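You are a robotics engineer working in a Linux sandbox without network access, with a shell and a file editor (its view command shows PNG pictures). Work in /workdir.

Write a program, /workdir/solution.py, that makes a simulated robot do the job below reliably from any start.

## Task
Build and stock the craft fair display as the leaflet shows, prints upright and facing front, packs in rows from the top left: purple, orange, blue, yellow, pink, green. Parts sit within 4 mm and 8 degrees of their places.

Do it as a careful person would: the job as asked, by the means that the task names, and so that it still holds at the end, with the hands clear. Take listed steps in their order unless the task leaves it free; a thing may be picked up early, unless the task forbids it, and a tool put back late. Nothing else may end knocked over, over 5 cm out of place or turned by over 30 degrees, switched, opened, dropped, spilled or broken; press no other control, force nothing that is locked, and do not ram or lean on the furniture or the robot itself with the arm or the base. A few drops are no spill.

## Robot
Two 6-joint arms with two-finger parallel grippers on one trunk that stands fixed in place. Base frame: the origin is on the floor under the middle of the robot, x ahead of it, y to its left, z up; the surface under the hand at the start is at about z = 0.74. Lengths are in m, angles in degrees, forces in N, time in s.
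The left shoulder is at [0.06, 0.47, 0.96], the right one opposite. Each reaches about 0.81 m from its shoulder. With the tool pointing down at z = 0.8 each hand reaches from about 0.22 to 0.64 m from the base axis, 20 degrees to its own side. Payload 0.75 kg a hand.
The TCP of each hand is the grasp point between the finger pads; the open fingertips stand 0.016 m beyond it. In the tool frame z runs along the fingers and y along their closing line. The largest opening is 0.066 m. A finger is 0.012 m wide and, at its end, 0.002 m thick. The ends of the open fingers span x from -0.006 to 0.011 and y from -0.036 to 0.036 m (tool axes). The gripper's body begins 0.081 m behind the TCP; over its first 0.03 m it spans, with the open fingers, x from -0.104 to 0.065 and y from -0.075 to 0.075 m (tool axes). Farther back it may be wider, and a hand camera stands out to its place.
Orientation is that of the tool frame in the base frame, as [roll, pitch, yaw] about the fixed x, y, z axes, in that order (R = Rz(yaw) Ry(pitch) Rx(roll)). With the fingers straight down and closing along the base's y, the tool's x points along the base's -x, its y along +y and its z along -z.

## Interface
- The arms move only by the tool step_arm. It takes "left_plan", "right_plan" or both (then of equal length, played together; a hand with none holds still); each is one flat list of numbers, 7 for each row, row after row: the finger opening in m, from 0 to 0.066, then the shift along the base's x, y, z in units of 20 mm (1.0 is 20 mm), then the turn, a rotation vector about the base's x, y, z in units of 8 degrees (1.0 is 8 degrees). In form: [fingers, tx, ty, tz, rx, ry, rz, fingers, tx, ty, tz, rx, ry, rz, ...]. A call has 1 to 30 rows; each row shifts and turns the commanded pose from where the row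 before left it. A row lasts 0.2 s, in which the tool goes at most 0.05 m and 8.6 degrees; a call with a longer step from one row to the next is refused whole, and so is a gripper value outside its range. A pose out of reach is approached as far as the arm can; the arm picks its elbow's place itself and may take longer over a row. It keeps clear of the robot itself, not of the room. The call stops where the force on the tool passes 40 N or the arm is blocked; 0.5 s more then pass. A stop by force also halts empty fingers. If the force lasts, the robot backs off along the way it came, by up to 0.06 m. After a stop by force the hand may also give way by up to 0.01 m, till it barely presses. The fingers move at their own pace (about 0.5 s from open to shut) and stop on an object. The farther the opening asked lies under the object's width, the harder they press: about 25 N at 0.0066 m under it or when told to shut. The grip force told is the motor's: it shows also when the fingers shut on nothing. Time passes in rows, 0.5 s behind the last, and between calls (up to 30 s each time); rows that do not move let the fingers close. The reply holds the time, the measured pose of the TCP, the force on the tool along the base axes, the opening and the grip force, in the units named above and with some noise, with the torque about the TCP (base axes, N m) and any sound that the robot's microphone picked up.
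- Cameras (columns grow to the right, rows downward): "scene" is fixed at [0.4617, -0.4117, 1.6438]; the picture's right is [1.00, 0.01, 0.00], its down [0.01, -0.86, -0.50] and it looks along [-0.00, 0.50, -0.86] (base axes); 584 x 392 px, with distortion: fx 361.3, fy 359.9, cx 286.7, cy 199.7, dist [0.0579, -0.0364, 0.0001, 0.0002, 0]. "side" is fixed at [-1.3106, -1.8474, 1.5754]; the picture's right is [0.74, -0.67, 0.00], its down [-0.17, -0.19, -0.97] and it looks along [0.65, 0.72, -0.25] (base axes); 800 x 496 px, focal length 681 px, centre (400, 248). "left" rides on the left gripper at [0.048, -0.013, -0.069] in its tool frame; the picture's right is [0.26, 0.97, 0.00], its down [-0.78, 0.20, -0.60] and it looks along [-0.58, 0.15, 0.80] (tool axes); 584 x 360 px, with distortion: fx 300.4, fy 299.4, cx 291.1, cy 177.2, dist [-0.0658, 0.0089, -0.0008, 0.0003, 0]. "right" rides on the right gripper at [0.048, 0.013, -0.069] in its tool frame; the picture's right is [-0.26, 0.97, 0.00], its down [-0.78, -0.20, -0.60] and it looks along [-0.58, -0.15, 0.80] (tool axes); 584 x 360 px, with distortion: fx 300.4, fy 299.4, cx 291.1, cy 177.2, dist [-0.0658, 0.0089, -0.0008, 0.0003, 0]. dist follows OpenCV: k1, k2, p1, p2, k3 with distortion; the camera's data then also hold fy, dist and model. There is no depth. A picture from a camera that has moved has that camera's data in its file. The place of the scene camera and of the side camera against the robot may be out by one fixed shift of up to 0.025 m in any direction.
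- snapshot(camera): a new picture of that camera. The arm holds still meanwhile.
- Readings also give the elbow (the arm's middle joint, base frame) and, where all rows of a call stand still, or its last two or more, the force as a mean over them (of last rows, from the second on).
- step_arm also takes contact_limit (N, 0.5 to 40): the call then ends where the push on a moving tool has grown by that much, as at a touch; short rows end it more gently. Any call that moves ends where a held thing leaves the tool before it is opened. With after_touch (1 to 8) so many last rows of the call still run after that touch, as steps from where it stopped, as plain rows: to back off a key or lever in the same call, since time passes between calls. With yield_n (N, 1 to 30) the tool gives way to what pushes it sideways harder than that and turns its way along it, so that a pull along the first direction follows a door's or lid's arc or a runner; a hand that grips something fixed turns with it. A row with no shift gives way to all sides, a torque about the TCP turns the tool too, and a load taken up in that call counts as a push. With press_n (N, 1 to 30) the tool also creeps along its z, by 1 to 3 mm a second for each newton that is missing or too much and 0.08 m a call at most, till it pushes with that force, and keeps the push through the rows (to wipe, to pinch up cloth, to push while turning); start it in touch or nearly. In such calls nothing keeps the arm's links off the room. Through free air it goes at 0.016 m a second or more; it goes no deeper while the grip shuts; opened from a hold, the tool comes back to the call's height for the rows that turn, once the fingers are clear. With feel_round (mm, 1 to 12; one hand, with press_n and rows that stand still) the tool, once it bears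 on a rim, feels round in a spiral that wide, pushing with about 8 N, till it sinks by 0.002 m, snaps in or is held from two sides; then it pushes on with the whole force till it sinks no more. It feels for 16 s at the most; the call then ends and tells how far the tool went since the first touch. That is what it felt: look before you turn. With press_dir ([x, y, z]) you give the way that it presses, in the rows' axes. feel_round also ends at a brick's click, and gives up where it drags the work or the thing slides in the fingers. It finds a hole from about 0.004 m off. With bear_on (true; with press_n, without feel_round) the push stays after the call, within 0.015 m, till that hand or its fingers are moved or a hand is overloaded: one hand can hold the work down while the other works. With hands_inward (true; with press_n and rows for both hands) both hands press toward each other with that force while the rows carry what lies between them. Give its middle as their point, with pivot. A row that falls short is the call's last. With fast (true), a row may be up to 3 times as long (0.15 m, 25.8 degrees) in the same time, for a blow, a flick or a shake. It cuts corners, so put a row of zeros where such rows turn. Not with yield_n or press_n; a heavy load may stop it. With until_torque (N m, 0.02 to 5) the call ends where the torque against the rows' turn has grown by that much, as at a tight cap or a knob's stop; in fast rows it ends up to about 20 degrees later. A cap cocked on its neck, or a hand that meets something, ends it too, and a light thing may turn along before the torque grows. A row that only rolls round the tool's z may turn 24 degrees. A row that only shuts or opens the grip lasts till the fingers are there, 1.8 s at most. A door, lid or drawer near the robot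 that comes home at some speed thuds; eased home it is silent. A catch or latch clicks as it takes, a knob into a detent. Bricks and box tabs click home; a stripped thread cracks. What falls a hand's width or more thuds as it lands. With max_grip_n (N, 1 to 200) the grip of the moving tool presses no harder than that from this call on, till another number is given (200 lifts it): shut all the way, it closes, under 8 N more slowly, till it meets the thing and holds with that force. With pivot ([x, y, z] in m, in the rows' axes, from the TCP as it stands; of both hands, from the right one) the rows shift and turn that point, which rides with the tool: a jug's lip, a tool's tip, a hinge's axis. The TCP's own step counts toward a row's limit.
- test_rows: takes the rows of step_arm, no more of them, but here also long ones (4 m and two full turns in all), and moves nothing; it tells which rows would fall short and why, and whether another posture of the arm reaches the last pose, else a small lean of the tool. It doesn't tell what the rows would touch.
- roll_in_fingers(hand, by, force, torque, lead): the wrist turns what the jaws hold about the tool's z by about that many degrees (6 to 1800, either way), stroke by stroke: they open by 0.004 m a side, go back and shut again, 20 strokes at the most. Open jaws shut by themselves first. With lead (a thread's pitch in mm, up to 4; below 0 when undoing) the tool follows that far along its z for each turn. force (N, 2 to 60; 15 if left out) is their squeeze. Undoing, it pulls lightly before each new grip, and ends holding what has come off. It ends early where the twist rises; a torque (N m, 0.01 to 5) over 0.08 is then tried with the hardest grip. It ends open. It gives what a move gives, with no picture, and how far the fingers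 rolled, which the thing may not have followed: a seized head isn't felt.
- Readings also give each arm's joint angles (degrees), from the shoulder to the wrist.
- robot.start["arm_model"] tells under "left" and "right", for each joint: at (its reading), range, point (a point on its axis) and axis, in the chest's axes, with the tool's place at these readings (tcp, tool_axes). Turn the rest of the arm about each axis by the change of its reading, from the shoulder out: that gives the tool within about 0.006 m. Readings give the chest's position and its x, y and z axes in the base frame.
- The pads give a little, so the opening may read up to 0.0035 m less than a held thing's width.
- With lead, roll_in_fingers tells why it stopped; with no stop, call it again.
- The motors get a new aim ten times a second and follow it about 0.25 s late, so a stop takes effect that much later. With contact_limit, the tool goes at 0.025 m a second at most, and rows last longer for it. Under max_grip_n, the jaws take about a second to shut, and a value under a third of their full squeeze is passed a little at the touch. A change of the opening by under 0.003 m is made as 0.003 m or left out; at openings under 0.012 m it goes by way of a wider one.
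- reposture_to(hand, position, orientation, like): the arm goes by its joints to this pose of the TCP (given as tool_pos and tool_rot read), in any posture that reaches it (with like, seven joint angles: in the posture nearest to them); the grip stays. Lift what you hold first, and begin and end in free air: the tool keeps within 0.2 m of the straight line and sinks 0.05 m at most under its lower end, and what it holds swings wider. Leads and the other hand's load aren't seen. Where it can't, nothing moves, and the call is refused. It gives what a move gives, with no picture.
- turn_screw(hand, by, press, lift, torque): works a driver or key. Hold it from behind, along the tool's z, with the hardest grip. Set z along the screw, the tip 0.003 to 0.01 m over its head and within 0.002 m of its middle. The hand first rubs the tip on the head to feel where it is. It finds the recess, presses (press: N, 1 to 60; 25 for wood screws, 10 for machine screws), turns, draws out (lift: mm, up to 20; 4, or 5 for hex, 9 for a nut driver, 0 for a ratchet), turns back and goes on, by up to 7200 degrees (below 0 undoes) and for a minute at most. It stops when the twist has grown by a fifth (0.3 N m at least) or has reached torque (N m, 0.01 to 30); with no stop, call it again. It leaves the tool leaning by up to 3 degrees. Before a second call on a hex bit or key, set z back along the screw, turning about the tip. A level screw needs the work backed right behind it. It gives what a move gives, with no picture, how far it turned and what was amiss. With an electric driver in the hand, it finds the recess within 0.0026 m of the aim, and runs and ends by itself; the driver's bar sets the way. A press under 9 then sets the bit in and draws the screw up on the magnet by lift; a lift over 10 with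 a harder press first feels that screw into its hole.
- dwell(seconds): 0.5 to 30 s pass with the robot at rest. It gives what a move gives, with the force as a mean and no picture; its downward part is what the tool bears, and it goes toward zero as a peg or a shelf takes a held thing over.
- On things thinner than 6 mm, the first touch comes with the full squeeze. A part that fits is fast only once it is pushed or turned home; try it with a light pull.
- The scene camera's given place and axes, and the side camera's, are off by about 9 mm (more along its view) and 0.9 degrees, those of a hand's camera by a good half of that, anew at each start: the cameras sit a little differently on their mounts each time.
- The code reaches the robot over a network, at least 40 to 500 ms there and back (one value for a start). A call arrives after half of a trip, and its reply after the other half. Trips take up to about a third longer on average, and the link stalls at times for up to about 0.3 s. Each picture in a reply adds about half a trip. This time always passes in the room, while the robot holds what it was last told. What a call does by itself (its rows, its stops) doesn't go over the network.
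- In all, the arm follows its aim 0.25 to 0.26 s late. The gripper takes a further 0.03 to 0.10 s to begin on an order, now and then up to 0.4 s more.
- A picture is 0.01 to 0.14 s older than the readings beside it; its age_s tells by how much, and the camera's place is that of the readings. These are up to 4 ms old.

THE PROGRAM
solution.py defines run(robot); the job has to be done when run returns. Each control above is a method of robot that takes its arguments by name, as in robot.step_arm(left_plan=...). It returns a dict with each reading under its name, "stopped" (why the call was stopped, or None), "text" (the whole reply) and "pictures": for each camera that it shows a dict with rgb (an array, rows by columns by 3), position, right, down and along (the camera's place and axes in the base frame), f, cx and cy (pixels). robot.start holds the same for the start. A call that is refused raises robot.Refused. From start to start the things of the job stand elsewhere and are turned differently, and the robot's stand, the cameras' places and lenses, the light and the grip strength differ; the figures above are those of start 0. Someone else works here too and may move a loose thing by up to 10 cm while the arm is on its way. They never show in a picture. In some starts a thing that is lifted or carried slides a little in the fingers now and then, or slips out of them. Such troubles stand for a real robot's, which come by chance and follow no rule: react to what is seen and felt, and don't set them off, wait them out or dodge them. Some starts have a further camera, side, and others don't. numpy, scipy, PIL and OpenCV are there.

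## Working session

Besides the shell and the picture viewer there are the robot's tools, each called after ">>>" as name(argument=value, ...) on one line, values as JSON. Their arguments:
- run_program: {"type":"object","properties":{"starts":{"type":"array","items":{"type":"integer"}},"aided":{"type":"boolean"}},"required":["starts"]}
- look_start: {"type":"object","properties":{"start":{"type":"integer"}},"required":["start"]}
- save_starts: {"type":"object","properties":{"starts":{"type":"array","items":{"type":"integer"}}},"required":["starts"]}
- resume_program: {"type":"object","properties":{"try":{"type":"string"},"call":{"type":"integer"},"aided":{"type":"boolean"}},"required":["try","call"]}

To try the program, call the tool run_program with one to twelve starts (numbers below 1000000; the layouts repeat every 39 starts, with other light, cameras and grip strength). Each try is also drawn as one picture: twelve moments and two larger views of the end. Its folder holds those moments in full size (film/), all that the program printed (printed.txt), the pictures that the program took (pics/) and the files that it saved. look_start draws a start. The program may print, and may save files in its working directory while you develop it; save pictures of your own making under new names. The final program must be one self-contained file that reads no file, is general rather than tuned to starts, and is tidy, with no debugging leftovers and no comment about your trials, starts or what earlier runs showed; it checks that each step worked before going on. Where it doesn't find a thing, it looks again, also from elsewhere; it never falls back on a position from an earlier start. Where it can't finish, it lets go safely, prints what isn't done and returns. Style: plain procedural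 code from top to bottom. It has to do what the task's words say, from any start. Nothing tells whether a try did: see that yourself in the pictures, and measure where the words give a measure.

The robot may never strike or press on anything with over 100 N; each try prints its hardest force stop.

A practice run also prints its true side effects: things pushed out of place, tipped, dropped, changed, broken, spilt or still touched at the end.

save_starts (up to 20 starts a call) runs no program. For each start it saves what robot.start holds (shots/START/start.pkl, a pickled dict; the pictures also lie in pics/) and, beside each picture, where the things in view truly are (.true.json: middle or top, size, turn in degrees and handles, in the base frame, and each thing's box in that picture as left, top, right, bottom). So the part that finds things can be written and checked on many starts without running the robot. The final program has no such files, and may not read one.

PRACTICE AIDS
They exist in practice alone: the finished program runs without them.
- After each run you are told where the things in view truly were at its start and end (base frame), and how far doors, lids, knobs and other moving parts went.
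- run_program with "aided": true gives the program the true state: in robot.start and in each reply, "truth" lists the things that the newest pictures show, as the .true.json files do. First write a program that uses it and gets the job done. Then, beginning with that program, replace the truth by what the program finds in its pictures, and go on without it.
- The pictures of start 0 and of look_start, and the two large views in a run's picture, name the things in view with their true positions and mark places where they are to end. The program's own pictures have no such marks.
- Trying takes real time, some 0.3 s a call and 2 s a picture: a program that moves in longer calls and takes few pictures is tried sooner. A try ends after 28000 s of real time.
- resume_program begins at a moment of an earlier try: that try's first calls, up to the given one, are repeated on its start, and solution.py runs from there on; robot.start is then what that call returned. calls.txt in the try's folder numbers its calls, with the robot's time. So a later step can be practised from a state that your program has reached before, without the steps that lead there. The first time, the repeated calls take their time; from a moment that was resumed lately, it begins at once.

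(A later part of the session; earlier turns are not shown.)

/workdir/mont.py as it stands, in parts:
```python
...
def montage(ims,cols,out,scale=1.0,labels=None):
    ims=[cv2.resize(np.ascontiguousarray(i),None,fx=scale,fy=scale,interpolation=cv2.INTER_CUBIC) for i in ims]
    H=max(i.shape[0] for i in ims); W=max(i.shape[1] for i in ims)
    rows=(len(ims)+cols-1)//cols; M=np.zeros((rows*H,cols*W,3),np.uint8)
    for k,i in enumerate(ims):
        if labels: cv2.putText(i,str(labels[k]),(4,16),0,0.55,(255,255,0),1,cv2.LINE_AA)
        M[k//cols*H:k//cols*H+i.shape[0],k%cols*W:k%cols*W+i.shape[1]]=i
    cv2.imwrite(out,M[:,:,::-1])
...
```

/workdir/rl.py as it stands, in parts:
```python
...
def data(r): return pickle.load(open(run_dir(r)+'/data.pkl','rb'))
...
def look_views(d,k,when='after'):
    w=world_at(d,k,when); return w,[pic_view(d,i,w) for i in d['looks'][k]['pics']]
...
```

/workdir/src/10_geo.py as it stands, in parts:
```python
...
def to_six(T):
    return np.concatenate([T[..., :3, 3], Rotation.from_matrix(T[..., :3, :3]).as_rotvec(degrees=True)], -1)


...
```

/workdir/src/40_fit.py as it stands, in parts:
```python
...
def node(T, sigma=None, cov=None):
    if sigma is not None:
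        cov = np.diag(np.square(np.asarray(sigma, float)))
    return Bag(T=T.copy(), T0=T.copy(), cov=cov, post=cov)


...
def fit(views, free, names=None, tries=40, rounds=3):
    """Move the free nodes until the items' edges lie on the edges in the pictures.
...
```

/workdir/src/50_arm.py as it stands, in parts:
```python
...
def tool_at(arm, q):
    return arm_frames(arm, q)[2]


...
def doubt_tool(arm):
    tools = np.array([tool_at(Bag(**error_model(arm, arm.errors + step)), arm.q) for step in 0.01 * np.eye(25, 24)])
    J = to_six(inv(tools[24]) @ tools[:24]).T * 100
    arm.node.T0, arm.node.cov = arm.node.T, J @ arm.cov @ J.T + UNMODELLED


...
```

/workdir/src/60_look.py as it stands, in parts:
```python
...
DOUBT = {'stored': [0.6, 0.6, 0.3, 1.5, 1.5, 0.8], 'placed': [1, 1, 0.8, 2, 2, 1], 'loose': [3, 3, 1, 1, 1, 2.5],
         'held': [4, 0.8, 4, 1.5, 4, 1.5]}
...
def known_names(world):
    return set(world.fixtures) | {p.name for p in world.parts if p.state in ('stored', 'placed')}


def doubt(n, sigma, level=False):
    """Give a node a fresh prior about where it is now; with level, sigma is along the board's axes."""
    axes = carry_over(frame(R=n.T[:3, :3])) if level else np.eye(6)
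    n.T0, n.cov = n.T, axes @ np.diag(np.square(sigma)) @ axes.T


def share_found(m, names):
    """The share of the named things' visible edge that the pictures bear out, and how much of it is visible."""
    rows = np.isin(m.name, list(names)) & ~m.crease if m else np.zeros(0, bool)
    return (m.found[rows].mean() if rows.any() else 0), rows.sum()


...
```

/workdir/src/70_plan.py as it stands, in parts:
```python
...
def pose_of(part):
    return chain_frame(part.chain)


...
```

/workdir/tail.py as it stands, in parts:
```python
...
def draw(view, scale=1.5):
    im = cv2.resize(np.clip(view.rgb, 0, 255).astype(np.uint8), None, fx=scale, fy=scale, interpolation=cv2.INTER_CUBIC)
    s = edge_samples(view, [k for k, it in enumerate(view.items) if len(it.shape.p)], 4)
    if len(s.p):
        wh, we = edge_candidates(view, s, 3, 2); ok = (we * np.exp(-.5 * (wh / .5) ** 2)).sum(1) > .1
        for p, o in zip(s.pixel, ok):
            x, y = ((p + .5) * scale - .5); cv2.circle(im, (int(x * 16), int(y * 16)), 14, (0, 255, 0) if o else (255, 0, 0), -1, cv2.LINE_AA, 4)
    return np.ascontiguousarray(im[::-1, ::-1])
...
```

```bash
cd /workdir; ls runs/013_start0 runs/013_start0/film; for s in 0 1 2 3 5 8; do echo "== $s"; cat runs/013_start$s/printed.txt; done; grep -v "play n" runs/013_start0/log.txt | cut -c1-190 | grep -v "^ *[0-9.]* *\(side\|shelf\) . placed" | tail -75
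```

```text
runs/013_start0:
calls.txt
data.pkl
film
film.png
log.txt
pics
printed.txt
solution.py

runs/013_start0/film:
00_0s.png
01_22s.png
02_49s.png
03_71s.png
04_94s.png
05_120s.png
06_162s.png
07_211s.png
08_270s.png
09_335s.png
10_415s.png
11_497s.png
== 0
right side: the side 2 does not go in
sign: the sign does not sit right
orange pack: the pack 4 is not seen in the hand
orange pack: the pack 4 is not seen in the hand
orange pack: the pack 4 is not seen in the hand
sim 497 s, real 825 s, cpu 28 s, from 23:01:02, calls 346, done 7
== 1
sign: the sign does not sit right
sign: the sign does not sit right
sign: the sign is not seen in the hand
sim 288 s, real 433 s, cpu 18 s, from 23:01:01, calls 174, done 5
== 2
bottom shelf: the shelf 1 is not where it was
top shelf: the top shelf is not found
top shelf: the top shelf is not found
top shelf: the top shelf is not found
sim 222 s, real 337 s, cpu 10 s, from 23:00:37, calls 120, done 4
== 3
sign: the sign does not sit right
sign: the sign does not sit right
sign: the sign does not sit right
sim 319 s, real 510 s, cpu 21 s, from 23:00:38, calls 213, done 5
== 5
left side: the side 1 is not where it was
left side: the side 2 is not where it was
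left side: the left side is not found
sim 42 s, real 56 s, cpu 4 s, from 23:00:36, calls 21, done 0
== 8
purple pack: the pack 1 does not sit right
orange pack: the pack 4 does not go in
orange pack: the pack 4 does not go in
orange pack: the pack 4 does not go in
sim 502 s, real 813 s, cpu 30 s, from 23:00:37, calls 325, done 7
 294.9   look#42 n216 0.2s known 0.94/526 r [ 0.5 -0.8  0.2 -0.  -0.1  0. ] l [ 0.1  0.7  0.1 -0.1 -0.2  0.1]
 294.9        sign held 0.86/206 at [ 60.4   0.4 184.4  -0.2  -0.2   0.1] moved [-0.7  0.3 -0.3 -0.2  0.2 -0.1] sd [0.6 0.1 0.6 0.1 0.1 0.1] slip [-1.6 -0.1 -0.1 -0.1  0.1 -0.1]
 301.3   look#43 n222 0.2s known 0.92/544 r [ 0.3 -0.7  0.5  0.  -0.1 -0. ] l [ 0.5  0.4  0.3 -0.  -0.1  0. ]
 301.3        sign held 0.90/203 at [ 60.1  -0.7 140.9   0.   -0.2  -0.3] moved [-0.4 -0.5  0.   0.1 -0.1 -0. ] sd [0.8 0.1 0.6 0.1 0.2 0.1] slip [-1.6 -0.1 -0.  -0.   0.1 -0.1]
 305.3   look#44 n226 0.2s known 0.95/685 r [ 0.3  0.   0.4 -0.  -0.1 -0.1] l [-0.1  0.8  0.2 -0.1 -0.1 -0. ]
 305.3        sign placed 0.56/273 at [ 60.4   1.4 138.6   2.5   0.5  -0.4] moved [ 0.3  2.  -2.3  2.5  0.7 -0.1] sd [0.2 0.6 0.3 0.2 0.1 0.1]
 305.3 SETBACK in put_in the sign does not sit right
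 305.3 SETBACK in do_job the sign does not sit right
 305.3 DO_JOB sign real 515
 305.3 PICK_UP sign left cost 2.7 w4 p[ 0  0 40] a[ 0.   -0.71 -0.71] c[ 0.   -0.71  0.71] real 515
 307.2   look#45 n228 0.1s known 0.92/811 l [ 0.2  0.6 -0.  -0.1 -0.   0. ]
 307.2        sign placed 0.74/158 at [ 60.6   1.2 138.3   0.5   0.5  -0.3] moved [ 0.2 -0.1 -0.2 -2.  -0.   0.1] sd [0.1 0.6 0.8 1.2 0.1 0.1]
 314.5 PUT_IN left w4 p[ 0 -1 40] a[ 0.   -0.71 -0.71] c[ 0.   -0.71  0.71] real 526
 316.4   look#46 n235 0.2s known 0.90/547 r [ 0.4 -0.5  0.5 -0.1 -0.1 -0. ] l [ 0.   0.1 -0.1 -0.1 -0.1  0. ]
 316.4        sign held 0.89/247 at [ 59.6  -1.6 172.7  -0.6   0.5   0.1] moved [ -0.2  -1.9 -10.   -0.6   0.3  -0. ] sd [0.5 0.1 0.5 0.1 0.1 0.2] slip [-6.4 -0.1  7.8 -0.1  0.8 -0.2]
 322.2   look#47 n241 0.2s known 0.90/547 r [ 0.3 -0.7  0.4  0.  -0.1 -0.1] l [ 0.2  0.3  0.2  0.  -0.1  0. ]
 322.2        sign held 0.91/208 at [ 59.7  -1.2 138.1   0.3  -0.   -0.4] moved [-0.1 -0.1  0.   0.2 -0.1 -0. ] sd [0.7 0.1 0.6 0.1 0.2 0.1] slip [-6.4 -0.2  7.8 -0.   0.6 -0.1]
 325.9   look#48 n245 0.2s known 0.94/673 r [ 0.3 -0.5  0.2  0.  -0.1 -0. ] l [ 0.1  0.4  0.3 -0.1 -0.1 -0. ]
 325.9        sign placed 0.48/329 at [ 60.3   0.  137.8  -0.1   0.4  -0.3] moved [ 0.5  1.3 -0.3 -0.4  0.4  0.1] sd [0.1 0.4 0.3 0.2 0.1 0.1]
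 325.9 DO_JOB purple pack real 546
 325.9 PICK_UP pack 1 right cost 13.7 w4 p[ 0  0 53] a[ 0.    0.26 -0.97] c[ 0.   -0.97 -0.26] real 546
 331.7   look#49 n247 0.1s known 0.95/726 r [-1.7 -0.1 -0.4 -0.1 -0.  -0. ]
 331.7        pack 1 stored 0.96/52 at [-115.1 -315.1    1.9    0.2   -0.1   -0.3] moved [-0.1 -0.1 -0.1  0.2 -0.1 -0.3] sd [0.3 0.5 0.3 0.5 0.3 0.2]
 338.6 HAND_OVER w60 p[ 0  0 30] a[ 0.97  0.   -0.26] c[0.26 0.   0.97] at [ -43. -109.  137.   19.   -3.  -34.] real 561
 350.3   look#50 n255 0.3s known 0.86/1381 l [ 0.  -0.1 -0.2 -0.  -0.1 -0.1] r [-0.9  0.3 -0.1 -0.1 -0.1 -0.1]
 350.3        pack 1 held 0.88/177 at [ -45.8 -107.4  136.4   18.8   -3.5  -34. ] moved [-0.3 -0.3  0.4 -0.2 -0.3  0. ] sd [0.1 0.1 0.3 0.1 0.2 0.2] slip [ 0.3  0.3 -2.1  0.3  0.3 -0. ]
 358.6 PUT_IN left w60 p[ 1  0 31] a[ 0.97  0.   -0.26] c[0.26 0.   0.97] real 590
 363.9   look#51 n263 0.3s known 0.80/881 r [-1.6 -0.7 -0.4 -0.1 -0.1 -0.1] l [-0.   0.5 -0.6  0.1 -0.   0. ]
 363.9        pack 1 held 0.91/200 at [ 27.   39.2 109.5   0.1   0.5  -0.1] moved [-0.7 -0.4  0.   0.1  0.1 -0.2] sd [0.1 0.1 0.1 0.2 0.1 0.1] slip [-1.4 -0.  -0.8 -0.3 -0.1  0.1]
 369.5   look#52 n269 0.3s known 0.76/827 r [-1.1 -0.8 -0.4 -0.  -0.1 -0.1] l [ 0.3  0.2 -0.3  0.1  0.1 -0. ]
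 369.5        pack 1 held 0.94/139 at [27.8 37.9 77.5 -0.2  0.  -0.4] moved [ 0.1 -0.2  0.2 -0.1 -0.1 -0.1] sd [0.1 0.1 0.1 0.3 0.4 0.1] slip [-1.5 -0.  -0.6 -0.5 -0.1 -0. ]
 372.9   look#53 n273 0.3s known 0.83/1102 r [-1.1 -0.8 -0.4 -0.  -0.1 -0. ] l [ 0.   0.4 -0.4  0.  -0.   0. ]
 372.9        pack 1 placed 0.90/136 at [27.4 38.1 76.7 -0.1  0.  -0.1] moved [-0.4  0.2 -0.8  0.1  0.   0.3] sd [0.4 0.2 0.1 0.2 0.5 0.3]
 372.9 DO_JOB orange pack real 616
 372.9 PICK_UP pack 4 right cost 14.2 w4 p[ 0 10 42] a[ 0.    0.26 -0.97] c[0.   0.97 0.26] real 616
 381.8   look#54 n276 0.1s known 0.89/304 r [ 0.3 -1.1  0.2  0.1 -0.1  0.2]
 381.8        pack 4 stored 0.87/60 at [ -20.  -393.1    2.1   -0.5    0.2   -0.4] moved [-0.  -0.1  0.1 -0.5  0.2 -0.4] sd [0.4 0.5 0.3 0.6 0.4 0.2]
 388.7 HAND_OVER w60 p[ 0  0 46] a[1. 0. 0.] c[-0.  0.  1.] at [ -41. -172.  153.    2.   -5.  -15.] real 633
 392.0   look#55 n283 0.2s known 0.89/886 l [ 0.8  0.2  0.3 -0.1 -0.1 -0. ] r [-0.3 -0.8 -0.   0.1 -0.1 -0. ]
 392.0        pack 4 held 0.93/142 at [ -43.4 -172.4  153.9    2.6   -4.7  -15.2] moved [-0.6 -0.3 -0.4  0.2 -0.  -0. ] sd [0.1 0.1 0.2 0.1 0.2 0.2] slip [-0.5  0.1  1.2 -0.2  0.4  0. ]
 400.3 PUT_IN left w60 p[-1  0 47] a[ 1.  0. -0.] c[0. 0. 1.] real 649
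 403.8   look#56 n291 0.3s known 0.84/870 r [-0.2 -1.1  0.6  0.1 -0.1  0.2] l [ 0.3  0.3  0.2 -0.  -0.1 -0.1]
 403.8        pack 4 held 0.52/204 at [ 31.5 -40.9 107.6  -0.2  -7.1   0.3] moved [ 2.2 -0.7 -1.8  0.  -6.7  0.2] sd [0.1 0.1 0.1 0.3 0.2 0.2] slip [-3.5  0.4 -2.3  0.2  6.9  0.1]
 414.6   look#57 n299 0.2s known 0.87/980 r [-0.6 -0.7  0.6  0.  -0.1  0. ] l [-2.4  2.   2.   0.1 -0.4 -0.1]
 414.6        pack 4 held 0.59/129 at [ 33.2 -43.3  77.3  -0.2  -3.4   0.1] moved [ 2.7 -2.7 -1.1 -0.2 -3.1 -0.1] sd [0.1 0.1 0.2 0.3 0.5 0.3] slip [-2.2  1.  -4.   0.  10.4 -0. ]
 416.6   look#58 n302 0.3s known 0.87/824 r [-0.3 -1.3  0.4  0.  -0.1  0. ] l [ 0.3  0.8  0.6 -0.1 -0.1 -0.1]
 416.6        pack 4 held 0.58/201 at [ 30.5 -44.  106.6   0.2   0.6   0.3] moved [-1.7 -0.1 -1.   0.2  4.2  0.2] sd [0.1 0.1 0.1 0.3 0.2 0.2] slip [-3.3  0.4 -2.7  0.3  6.3  0.2]
 424.8   look#59 n309 0.2s known 0.88/975 r [-0.3 -1.6  0.4  0.1 -0.1  0. ] l [-2.5  1.9  1.7 -0.  -0.4 -0. ]
 424.8        pack 4 held 0.63/130 at [ 33.  -42.5  77.7  -0.4  -2.9   0.1] moved [ 3.  -2.7 -1.6 -0.3 -3.1 -0.2] sd [0.1 0.1 0.2 0.3 0.5 0.3] slip [-2.4  1.  -3.7  0.1  9.8 -0. ]
 426.8   look#60 n312 0.3s known 0.88/827 r [-0.2 -1.5  0.3  0.  -0.1  0. ] l [-0.1  0.5  0.5 -0.  -0.3 -0.1]
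 426.8        pack 4 held 0.58/200 at [ 30.7 -43.2 106.1   0.1   0.8   0.2] moved [-1.3 -0.1 -1.3  0.   3.4  0.2] sd [0.1 0.1 0.1 0.3 0.2 0.2] slip [-3.4  0.5 -2.6  0.3  6.8  0.1]
 435.2   look#61 n319 0.3s known 0.80/964 r [-0.7 -1.   0.2  0.  -0.1  0. ] l [-2.8  5.6  1.3  0.1 -0.1  0.1]
 435.2        pack 4 held 0.44/124 at [ 32.8 -41.4  79.6   2.2  -6.2   2.8] moved [ 2.3 -4.5  0.8  2.5 -6.2  2.5] sd [0.2 0.1 0.2 0.3 0.5 0.2] slip [-0.4  1.5 -6.6  2.9 13.   2.4]
 435.2 SETBACK in put_in the pack 4 is not seen in the hand
 435.2 SETBACK in do_job the pack 4 is not seen in the hand
 435.2 DO_JOB orange pack real 724
 435.2 HAND_OVER w4 p[ 0  0 30] a[0. 0. 1.] c[ 0. -1.  0.] at [ -87. -123.  245.  -73.   23.   39.] real 725
 447.1   look#62 n323 0.2s known 0.00/0 r [-0.7 -0.9  1.  -0.   0.   0. ] l [ 0.   0.5  0.1  0.1 -0.1 -0. ]
 447.1        pack 4 held 0.00/0 at [ -86.4 -123.4  248.2  -72.7   23.6   39. ] moved [-0.  -0.5  0.1  0.   0.1  0.1] sd [4.  0.8 4.  1.5 4.  1.5] slip [-0.4  1.5 -6.6  2.9 13.   2.4]
 447.1 SETBACK in hand_over the pack 4 is not seen in the hand
 447.1 SETBACK in do_job the pack 4 is not seen in the hand
 447.1 DO_JOB orange pack real 747
 447.1 HAND_OVER w4 p[ 0  0 30] a[0. 0. 1.] c[ 0. -1.  0.] at [ -62. -189.  274.  -93.   30.   30.] real 748
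 459.9   look#63 n327 0.3s known 0.59/501 r [-0.8 -1.4  0.6 -0.1 -0.  -0. ] l [-0.2  0.2 -0.3  0.1  0.   0. ]
 459.9        pack 4 held 0.59/207 at [ -55.9 -190.8  268.6  -89.8   23.8   34.5] moved [ 8.3 -0.1 -2.1  0.5 -7.2 -1. ] sd [0.3 0.1 0.2 0.2 0.2 0.2] slip [-2.   1.4 -3.3  1.7 20.2  3.2]
 468.1 HAND_OVER w60 p[ 0  0 46] a[1. 0. 0.] c[-0.  0.  1.] at [ -79. -158.  267.  -96.   22.   24.] real 780
 476.0   look#64 n336 0.3s known 0.43/656 l [-0.1  0.4 -0.1  0.1 -0.   0. ] r [-0.2 -1.4  0.6 -0.  -0.  -0.1]
 476.0        pack 4 held 0.92/172 at [ -77.6 -162.4  272.   -98.7   21.7   25.2] moved [-1.1 -2.3 -4.1 -3.3 -0.3  0.1] sd [0.1 0.1 0.4 0.1 0.1 0.2] slip [-0.4  0.2 -5.2  0.3 -3.5  0.1]
 484.4 PUT_IN left w60 p[-1  0 46] a[1. 0. 0.] c[-0.  0.  1.] real 802
 488.5   look#65 n344 0.2s known 0.00/0 r [-0.2 -1.3  0.6 -0.1 -0.1  0. ] l [-0.   0.6  0.4 -0.  -0.1 -0. ]
 488.5        pack 4 held 0.00/0 at [ 26.9 -43.9 111.6  -1.2  -0.4  -0.3] moved [ 0.3 -0.7 -0.  -0.   0.1 -0. ] sd [4.  0.8 4.  1.5 4.  1.5] slip [-0.2  0.   1.4  0.  -0.1  0. ]
 488.5 SETBACK in put_in the pack 4 is not seen in the hand
 488.5 SETBACK in do_job the pack 4 is not seen in the hand
 497.2 left errors [-0.62 -0.06  0.51  0.01 -0.12  0.02  0.05 -0.15 -0.56  1.44  1.3  -2.69 -0.    0.01 -0.04 -0.01  0.1   0.  ] mount [ 0.7  -2.7  -0.87 -0.23 -0.26 -0.26] board [491.48 101
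 497.2 right errors [ 0.16  0.78  0.56  0.11 -0.02 -0.02 -1.02  0.18 -0.25  4.34 -0.47 -2.65  0.   -0.01  0.19  0.07 -0.28  0.  ] mount [-0.09 -2.46 13.74  0.29 -0.51  0.36] board [492.77 11
```

```bash
cd /workdir; OMP_NUM_THREADS=1 python rl.py 013_start0 '[55,56,57,61,62,63]' 3 1.0; awk '$1>=400 && $1<=470' runs/013_start0/log.txt | grep "play n\|STOP\|SOUND" | cut -c1-170
```

```text
 400.3     play n288 r 5 at [ -51.4 -185.3  252.9] miss [ 0.2 -0.9  0.6] dq [-0.1  -0.23  0.29  0.06 -0.21 -0.16] w 16.0 F [ 0.6  2.2 -3.9]
 403.8     play n289 l 6 at [ 18.9 -40.1 152.7] miss [0.9 1.  0.5] dq [-0.13  0.08 -0.01 -0.29  0.26  0.4 ] w 58.8 F [ 4.  -6.2 -0.2]
 403.8     play n289 r 13 at [ 56.9 -78.9 246.2] miss [-0.1  2.3  2.8] dq [ 0.08  0.18 -0.57  0.49 -0.01 -0.46] w 65.8 F [-3.9 -4.2  1.7]
 405.5     play n292 l 2 at [ 20.8 -40.7 147.7] miss [-0.8 -0.1 -0.8] dq [ 0.02 -0.03  0.34 -0.45 -0.05  0.4 ] w 58.8 F [ 4.1 -6.3 -0.5]
 406.6     play n293 l 2 at [ 21.2 -40.  140.9] miss [-0.3  0.5 -0.6] dq [-0.   -0.15  0.09  0.43 -0.28 -0.3 ] w 58.8 F [-2.6  6.3  3.4]
 408.1     play n294 l 3 at [ 22.4 -42.4 138. ] miss [ 0.9 -1.9  5.5] dq [ 0.04 -0.17 -0.42 -0.29  0.28 -0.49] w 58.8 F [-2.7  5.6  6. ]
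 410.6     play n295 l 9 at [ 22.6 -41.9 137.8] miss [ 1.1 -1.4  6.3] dq [ 0.02 -0.23 -0.39 -0.3   0.41 -0.45] w 58.8 F [-4.2  5.4  6.3]
 413.2     play n296 l 9 at [ 23.9 -39.3 132.7] miss [2.4 1.1 1.2] dq [-0.25  0.06 -0.33  0.07  0.03 -0.23] w 58.8 F [-2.9  5.5  2.7]
 414.6     play n297 l 3 at [ 23.6 -40.2 124.9] miss [2.1 0.3 1.3] dq [-0.18  0.13 -0.42 -0.05  0.1  -0.2 ] w 58.8 F [-3.1  4.7  3.5]
 416.6     play n300 l 4 at [ 24.1 -42.9 152.7] miss [-1.3 -0.7 -1.3] dq [ 0.19  0.25 -0.01 -0.14  0.37  0.07] w 58.8 F [ 2.8 -4.7  0.2]
 418.2     play n303 l 2 at [ 22.1 -40.1 150.8] miss [1.  0.1 2.5] dq [-0.05 -0.09 -0.28  0.16  0.13 -0.1 ] w 58.8 F [ 3.6 -4.9 -0.7]
 419.6     play n304 l 3 at [ 20.9 -38.8 138.9] miss [-0.2  1.4 -2.3] dq [-0.09  0.08  0.38 -0.31 -0.    0.39] w 58.8 F [-0.1 -0.1  2.4]
 420.8     play n305 l 2 at [ 23.  -40.7 136.9] miss [ 1.9 -0.5  4.6] dq [-0.13 -0.21 -0.37 -0.12  0.07 -0.62] w 58.8 F [-1.9  4.8  6.3]
 423.4     play n306 l 9 at [ 23.8 -38.5 132.7] miss [2.7 1.7 1.4] dq [-0.34 -0.21 -0.13  0.24 -0.36 -0.39] w 58.8 F [-1.5  4.4  3.5]
 424.8     play n307 l 3 at [ 23.8 -39.3 125.6] miss [2.8 0.9 2.4] dq [-0.29 -0.22 -0.31  0.33 -0.37 -0.49] w 58.8 F [-2.3  5.5  2.5]
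 426.8     play n310 l 4 at [ 24.4 -42.2 152.6] miss [-0.8 -1.  -1.5] dq [ 0.13  0.12 -0.18  0.43 -0.17 -0.66] w 58.8 F [ 3.  -3.7  0.6]
 428.5     play n313 l 2 at [ 20.8 -41.2 150.5] miss [-0.1 -1.3  2.2] dq [ 0.14  0.03 -0.41  0.2   0.26 -0.03] w 58.8 F [1.2 0.1 2.7]
 429.9     play n314 l 3 at [ 20.7 -40.2 142. ] miss [-0.2 -0.3  0.7] dq [ 0.01 -0.08  0.1  -0.22  0.    0.14] w 58.8 F [ 1.3 -1.   2. ]
 431.2     play n315 l 3 at [ 23.6 -39.4 135.7] miss [2.6 0.4 3.4] dq [-0.23  0.02 -0.38 -0.35  0.27  0.07] w 58.8 F [-3.2  3.7  2.3]
 433.8     play n316 l 9 at [ 24.4 -35.7 133.2] miss [3.5 4.2 1.9] dq [-0.55 -0.41  0.28 -0.01 -0.28  0.01] w 58.8 F [-2.7  5.   2.9]
 435.2     play n317 l 3 at [ 24.2 -36.2 125.1] miss [3.3 3.7 1.8] dq [-0.52 -0.35  0.27 -0.15 -0.25  0.28] w 58.8 F [-1.9  4.1  3.7]
 447.1     play n321 l 21 at [-93.5 -82.4 260.1] miss [ 0.5 -0.3  2.6] dq [-0.06 -0.08 -0.4   0.21  0.16 -0.39] w 58.8 F [ 1.4 -2.6 -2.2]
 447.1     play n321 r 46 at [ -90.2 -163.   228.9] miss [-3.2 -1.2 -2.8] dq [-0.16  0.02  0.19 -1.19  0.23  0.56] w 65.8 F [ 1.3 -0.1  1.5]
 459.9     play n325 l 29 at [ -67.3 -145.5  269.7] miss [-0.5  0.8 -0.4] dq [-0.03 -0.39  0.86 -0.49 -0.64  0.46] w 58.8 F [-2.3  5.2  0.4]
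 459.9     play n325 r 48 at [ -63.  -230.4  273.6] miss [-0.6 -0.1 -1.2] dq [ 0.    0.04 -0.02 -0.35 -0.02  0.15] w 65.8 F [-0.4 -1.4  2.1]
 462.4     play n328 r 4 at [ -58.  -196.9  265.1] miss [-0.7  0.2 -0.6] dq [ 0.08 -0.04  0.33  0.33 -0.07 -0.57] w 15.7 F [-5.6 -3.   1. ]
 463.9     play n329 r 4 at [ -61.1 -169.5  265.5] miss [-0.3  0.8  0.3] dq [ 0.08  0.08 -0.25 -0.18  0.05  0.27] w 15.7 F [-5.1 -3.2  1.5]
 465.3     play n330 r 2 at [ -58.5 -170.6  264.4] miss [ 2.6 -1.1 -1.1] dq [-0.2   0.1  -0.01  0.11 -0.3  -0.91] w 3.4 F [-1.8 -1.5  0. ]
 466.5     play n331 l 2 at [ -67.1 -145.6  270. ] miss [ 1.3  1.1 -0.2] dq [-0.13  0.11 -0.22  0.2   0.29 -0.29] w 66.1 F [-3.6  7.3 -0.6]
 468.1     play n332 l 4 at [ -98.5 -135.5  288.4] miss [-0.5  0.7 -1.7] dq [0.06 0.05 0.14 0.02 0.24 0.05] w 66.1 F [  4.1 -10.3  -0.2]
```

View /workdir/v/m.png

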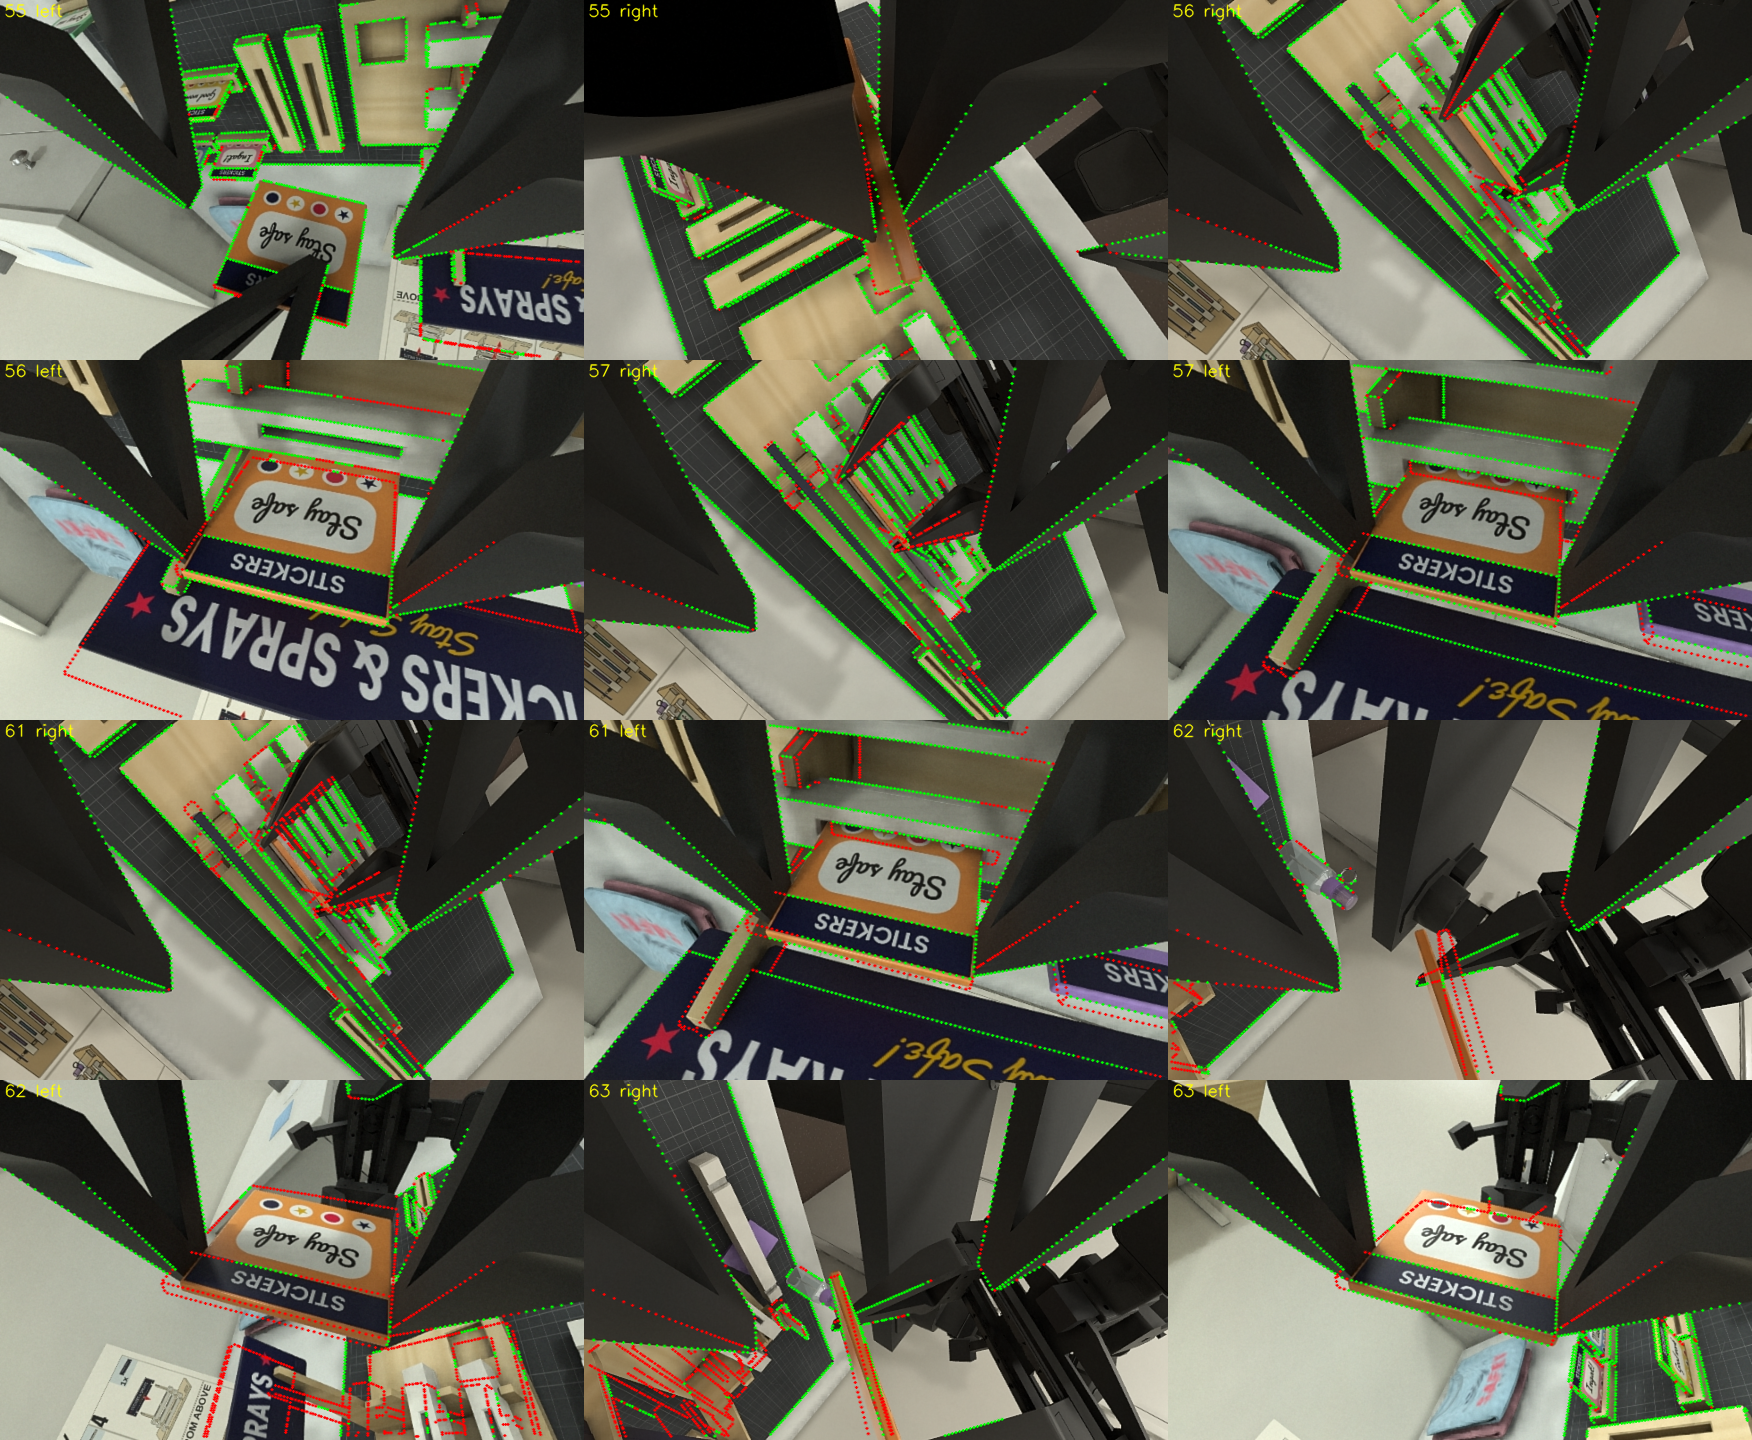

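```bash
cd /workdir
cat > d1.py <<'E'
exec(open('rl.py').read())
import copy
def refit(d,k,tries,only=None,sig=None):
    w,vs=look_views(d,k,'before'); L=d['looks'][k]
    for v in vs: v.arm.q=v.q; v.arm.node.T=tool_at(v.arm,v.q)
    parts=[p for n in L['parts'] for p in w.parts if p.name==n]
    for p in parts: doubt(p.node, sig if sig and p.state=='held' else DOUBT[p.state], level=p.state!='held')
    arms=[v.arm for v in vs]
    for a in arms: doubt_tool(a)
    use=[v for v in vs if only in (None,v.arm.name)]
    m=fit(use,[t.node for t in (*arms,*parts)],known_names(w)|{p.name for p in parts},tries)
    p=parts[0]
    print(tries,only,'score %.0f'%m.score,'%.2f/%d'%share_found(m,[p.name]),to_six(pose_of(p)).round(1),to_six(p.node.T).round(1))
    return w,vs,m
if __name__=='__main__':
    d=data('013_start0')
    for t in (0,30,300): refit(d,56,t)
    w,vs,m=refit(d,56,300,'left',[4,1,4,4,4,4])
    montage([draw(v,2.2) for v in vs],1,'v/m.png',1,['a','b'])
E
OMP_NUM_THREADS=1 python d1.py
```

```text
0 None score 2689 0.59/208 [ 28.1 -40.2 110.8  -0.3   0.6  -0.1] [ 0.1 -0.2  0.  -0.3 -0.6  0.1]
30 None score 2780 0.51/204 [ 31.5 -41.  107.6  -0.2  -7.1   0.2] [-3.5  0.4 -2.3  0.2  6.9  0. ]
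300 None score 2923 0.95/202 [ 27.8 -40.7 105.9  -0.4  -0.4   0. ] [-4.7 -0.  -0.9 -0.1  0.3 -0.1]
300 left score 826 0.88/153 [ 21.2 -41.1 105.7  -0.7   8.   -0.4] [-5.4  0.4 -0.8 -0.5 -8.1 -0.3]
```

View /workdir/v/m.png

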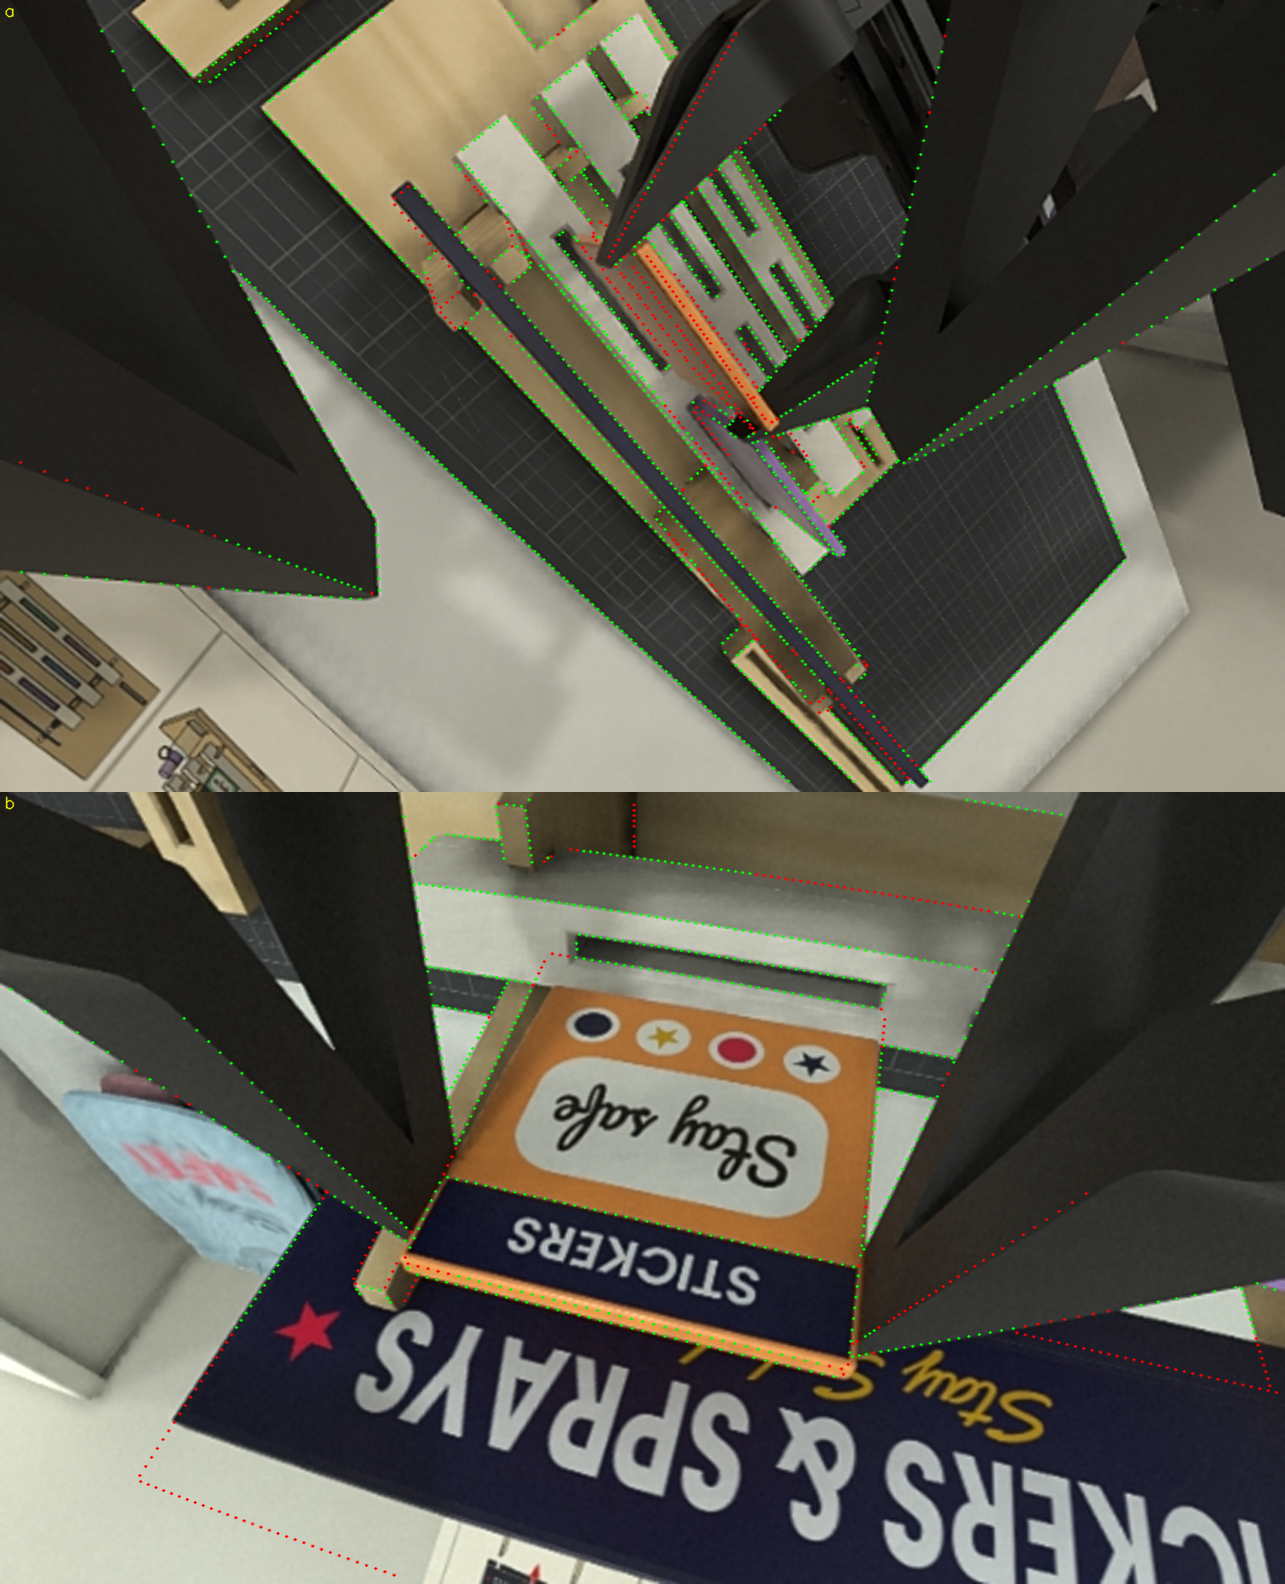

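```bash
cd /workdir; cut -c1-200 runs/013_start5/log.txt | grep -v "play n"; echo; grep -v "play n" runs/013_start8/log.txt | cut -c1-170 | grep -v "^ *[0-9.]* *\(side\|shelf\) . placed" | awk '$1>300 && $1<420'; OMP_NUM_THREADS=1 python rl.py 013_start5 '[0,1,2,3,6,7]' 3 1.0
```

```text
  14.6   look#0 n9 0.1s known 0.00/0 l [ 0.2 -0.  -0.   0.   0.   0. ]
  14.6   look#1 n10 0.2s known 0.00/0 r [-0.2 -0.7 -0.2  0.   0.   0. ]
  18.8   look#2 n12 0.1s known 0.00/0 l [-0.   0.2 -0.2 -0.   0.   0. ]
  18.8   look#3 n13 0.2s known 0.00/0 r [-0.3  0.  -0.6  0.  -0.2  0. ]
  22.8   look#4 n15 0.2s known 0.44/412 l [ -1.7  53.9 -10.1   1.2  -0.6   4.5]
  22.8   look#5 n16 0.3s known 0.00/0 r [-0.3 -0.5 -0.4  0.  -0.   0. ]
  22.8 DO_JOB left side real 33
  22.8 PICK_UP side 1 left cost 5.6 w6 p[10  0 66] a[ 0.5   0.   -0.87] c[0.87 0.   0.5 ] real 33
  30.6   look#6 n18 0.1s known 0.00/0 l [ 0.4 -0.  -0.3  0.1 -0.   0. ]
  30.6        side 1 stored 0.00/0 at [  15. -205.    3.    0.    0.    0.] moved [0. 0. 0. 0. 0. 0.] sd [0.6 0.6 0.3 1.5 1.5 0.8]
  30.6 SETBACK in pick_up the side 1 is not where it was
  30.6 SETBACK in do_job the side 1 is not where it was
  30.6 DO_JOB left side real 43
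  30.6 PICK_UP side 2 left cost 9.1 w6 p[-26   0  42] a[ 0.71  0.   -0.71] c[0.71 0.   0.71] real 43
  34.2   look#7 n20 0.1s known 0.00/0 l [ 0.1  0.3 -0.  -0.  -0.  -0. ]
  34.2        side 2 stored 0.00/0 at [  15. -253.    3.    0.    0.    0.] moved [0. 0. 0. 0. 0. 0.] sd [0.6 0.6 0.3 1.5 1.5 0.8]
  34.2 SETBACK in pick_up the side 2 is not where it was
  34.2 SETBACK in do_job the side 2 is not where it was
  34.2 DO_JOB left side real 49
  34.2 SETBACK in do_job the left side is not found
  41.5 left errors [ 0.02  0.2  -0.07  0.02 -0.    0.04 -0.82 -0.06 -0.25  0.4  -0.23 -5.78 -0.   -0.   -0.01 -0.    0.    0.  ] mount [ 0.37  4.33 -4.76 -0.18  0.45  0.34] board [489.22 190.45 747.26
  41.5 right errors [0. 0. 0. 0. 0. 0. 0. 0. 0. 0. 0. 0. 0. 0. 0. 0. 0. 0.] mount [-0.82 -7.29 -5.08  0.33  0.47  0.05] board [517.29 236.34 748.     0.     0.    -3.7 ]

 307.8 PUT_IN left w60 p[ 1  0 54] a[ 0.26  0.   -0.96] c[-0.96  0.   -0.26] real 460
 311.9   look#37 n183 0.3s known 0.83/833 r [-0.2  0.2 -0.3 -0.   0.   0.1] l [ 0.3  0.2  0.3  0.1 -0.1  0.1]
 311.9        pack 1 held 0.98/185 at [ 29.7  40.4 108.6   0.8   0.5   0.4] moved [ 0.   0.7 -0.5  0.5  0.6 -0.1] sd [0.1 0.1 0.2 0.2 0.1 0.2] slip [-0.   0.1  0.  -0.6  
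 318.7   look#38 n189 0.2s known 0.85/803 r [-0.4  0.5 -0.4 -0.   0.  -0. ] l [ 0.4  0.   0.4 -0.1 -0.1  0.1]
 318.7        pack 1 held 0.93/108 at [29.6 38.9 77.2  0.1 -0.2  0.3] moved [-0.1  0.1 -0.6  0.1 -0.2  0.1] sd [0.1 0.1 0.2 0.3 0.5 0.3] slip [ 0.  -0.   0.1 -0.7  0.8  0
 322.8   look#39 n193 0.3s known 0.78/944 r [-0.1  0.1 -0.4  0.   0.1  0.1] l [ 0.1  0.1 -0.  -0.  -0.1  0. ]
 322.8        pack 1 placed 0.89/106 at [30.1 39.4 76.8 -0.2 -2.   0. ] moved [ 0.4  0.5 -0.4 -0.3 -1.9 -0.2] sd [0.4 0.3 0.3 0.4 0.5 0.3]
 322.8 DO_JOB orange pack real 484
 322.8 PICK_UP pack 4 right cost 13.5 w4 p[ 0 10 53] a[ 0.    0.26 -0.97] c[0.   0.97 0.26] real 484
 328.6   look#40 n195 0.1s known 0.96/296 r [-0.8 -0.2 -0.3  0.2  0.1  0. ]
 328.6        pack 4 stored 0.82/50 at [ -20.2 -392.9    2.    -1.     0.4    0. ] moved [-0.2  0.1  0.  -1.   0.4  0. ] sd [0.5 0.5 0.3 0.6 0.4 0.3]
 336.3 HAND_OVER w60 p[ 0  0 54] a[1. 0. 0.] c[-0.  0.  1.] at [ -41. -119.  153.    2.   -5.  -15.] real 501
 348.2   look#41 n203 0.2s known 0.90/931 l [ 0.3 -0.4  0.7  0.1 -0.1  0.1] r [-0.6  0.2 -0.4  0.2  0.   0. ]
 348.2        pack 4 held 0.93/138 at [ -41.4 -118.9  154.4    3.3   -5.   -14.4] moved [ 0.3 -0.2 -0.4  0.9 -0.   0.2] sd [0.1 0.1 0.3 0.2 0.2 0.4] slip [ 0.6  0.1 -1.3 
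 357.9 PUT_IN left w60 p[-2  0 54] a[ 1.  0. -0.] c[0. 0. 1.] real 531
 361.2   look#42 n211 0.3s known 0.86/740 r [-0.6  0.8 -0.3  0.1  0.1  0.2] l [ 0.4 -0.3  0.9  0.1 -0.2 -0. ]
 361.2        pack 4 held 0.95/202 at [ 30.7 -39.  108.8   0.5  -0.3   0.1] moved [ 0.4  0.5  0.1  0.2 -0.1 -0.2] sd [0.1 0.1 0.1 0.2 0.1 0.1] slip [-0.6  0.   1.1 -0.3  
 368.0   look#43 n217 0.2s known 0.88/947 r [-0.5  0.2 -0.3  0.2  0.   0. ] l [-0.8  1.1  2.   0.3 -1.1  0.7]
 368.0        pack 4 held 0.76/127 at [ 31.2 -41.2  76.7   1.2  -1.3   0.3] moved [ 2.2 -0.3 -0.4  1.  -1.5  0.6] sd [0.1 0.1 0.1 0.3 0.5 0.2] slip [-0.   0.2 -0.2  0.   
 370.6   look#44 n220 0.2s known 0.84/761 r [-0.5  0.1 -0.2  0.2  0.   0. ] l [ 0.3 -0.3  0.5  0.1 -0.1  0. ]
 370.6        pack 4 held 0.97/202 at [ 30.6 -41.8 107.9   0.9   1.3  -0. ] moved [-0.8  0.3 -0.4 -0.2  2.7 -0.2] sd [0.1 0.1 0.1 0.2 0.1 0.1] slip [-0.6  0.   1.1 -0.2  
 377.3   look#45 n226 0.2s known 0.88/946 r [-0.7 -0.1 -0.2  0.1  0.1  0. ] l [-0.8  0.7  1.7  0.5 -1.2  0.7]
 377.3        pack 4 held 0.79/127 at [ 31.7 -40.5  75.9   0.7  -2.    0.7] moved [ 2.1  0.1 -0.4  0.9 -1.6  0.6] sd [0.1 0.1 0.1 0.3 0.5 0.2] slip [-0.1  0.1 -0.1 -0.1  
 380.0   look#46 n229 0.2s known 0.83/778 r [-0.6 -0.  -0.1  0.1  0.1  0.1] l [ 0.4 -0.3  0.5  0.1 -0.1  0. ]
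 380.0        pack 4 held 0.96/202 at [ 30.6 -42.3 108.4   0.5   0.4   0.7] moved [-1.   0.2 -0.2 -0.2  2.9 -0.2] sd [0.1 0.1 0.1 0.2 0.1 0.1] slip [-0.6  0.   1.1 -0.3  
 386.7   look#47 n235 0.2s known 0.88/952 r [-0.6  0.2 -0.3  0.2  0.   0. ] l [-0.9  0.8  1.4  0.3 -1.   0.8]
 386.7        pack 4 held 0.80/129 at [ 30.5 -40.3  77.9   0.9  -1.3   0.7] moved [ 1.5  0.1 -0.4  1.1 -1.4  0.6] sd [0.1 0.1 0.1 0.3 0.5 0.2] slip [-0.   0.2 -0.1  0.   
 389.3   look#48 n238 0.2s known 0.82/792 r [-0.5  0.1 -0.3  0.1  0.   0.1] l [ 0.2 -0.3  0.5  0.1 -0.2  0.1]
 389.3        pack 4 held 0.89/203 at [ 28.8 -41.4 109.9   0.5   1.    0.4] moved [-0.6  0.4 -0.5 -0.1  2.4  0. ] sd [0.1 0.1 0.1 0.2 0.1 0.1] slip [-0.6  0.1  1.1 -0.1  
 396.2   look#49 n244 0.2s known 0.88/951 r [-0.9  0.4 -0.4  0.1  0.   0.1] l [-0.8  1.   1.6  0.3 -1.   0.8]
 396.2        pack 4 held 0.78/127 at [ 30.7 -39.4  77.    0.9  -1.9   0.4] moved [ 2.  -0.1 -0.3  1.  -1.7  0.3] sd [0.1 0.1 0.1 0.4 0.5 0.2] slip [-0.   0.1 -0.2  0.   
 398.8 SETBACK in put_in the pack 4 does not go in
 398.8 SETBACK in do_job the pack 4 does not go in
 398.8 DO_JOB orange pack real 611
 398.8 PUT_IN left w60 p[ 0  0 54] a[ 1.   -0.   -0.06] c[0.06 0.01 1.  ] real 611
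 400.8   look#50 n248 0.3s known 0.82/853 r [-0.7 -0.5 -0.4  0.1  0.1  0. ] l [ 0.6 -0.6 -0.   0.2 -0.1  0. ]
 400.8        pack 4 held 0.95/203 at [ 26.8 -39.2 108.7  -0.1   2.6  -0.3] moved [-1.6  0.6  0.1 -0.2  2.6 -0.1] sd [0.1 0.1 0.1 0.2 0.1 0.1] slip [-0.4 -0.   0.7 -0.2  
 407.5   look#51 n254 0.2s known 0.88/980 r [-0.6  0.2 -0.3  0.1  0.   0. ] l [-1.   1.   1.7  0.3 -1.1  0.8]
 407.5        pack 4 held 0.74/125 at [ 32.9 -39.7  76.3   0.8  -3.5   0.1] moved [ 4.  -0.5 -0.6  0.6 -3.6 -0.2] sd [0.1 0.1 0.1 0.4 0.5 0.2] slip [ 0.   0.1 -0.4 -0.6  
 410.1   look#52 n257 0.3s known 0.82/820 r [-0.5  0.1 -0.3  0.2 -0.   0.1] l [ 0.2 -0.4  0.8  0.1 -0.1  0.1]
 410.1        pack 4 held 0.66/201 at [ 32.6 -39.7 109.8   1.3  -1.3   0.7] moved [-0.3  1.2 -0.6  0.7  2.6  0.8] sd [0.1 0.1 0.1 0.3 0.3 0.2] slip [-0.6  0.   1.   0.2  
 419.7   look#53 n264 0.2s known 0.86/997 r [-0.6  0.8 -0.2  0.2 -0.   0.1] l [-1.   0.9  2.   0.5 -1.   0.8]
 419.7        pack 4 held 0.78/125 at [ 31.3 -39.3  76.7   0.8  -1.6   0.4] moved [ 2.1 -0.8 -0.6  0.4 -1.4  0. ] sd [0.1 0.1 0.1 0.3 0.5 0.2] slip [ 0.   0.3 -0.3 -0.3  
```

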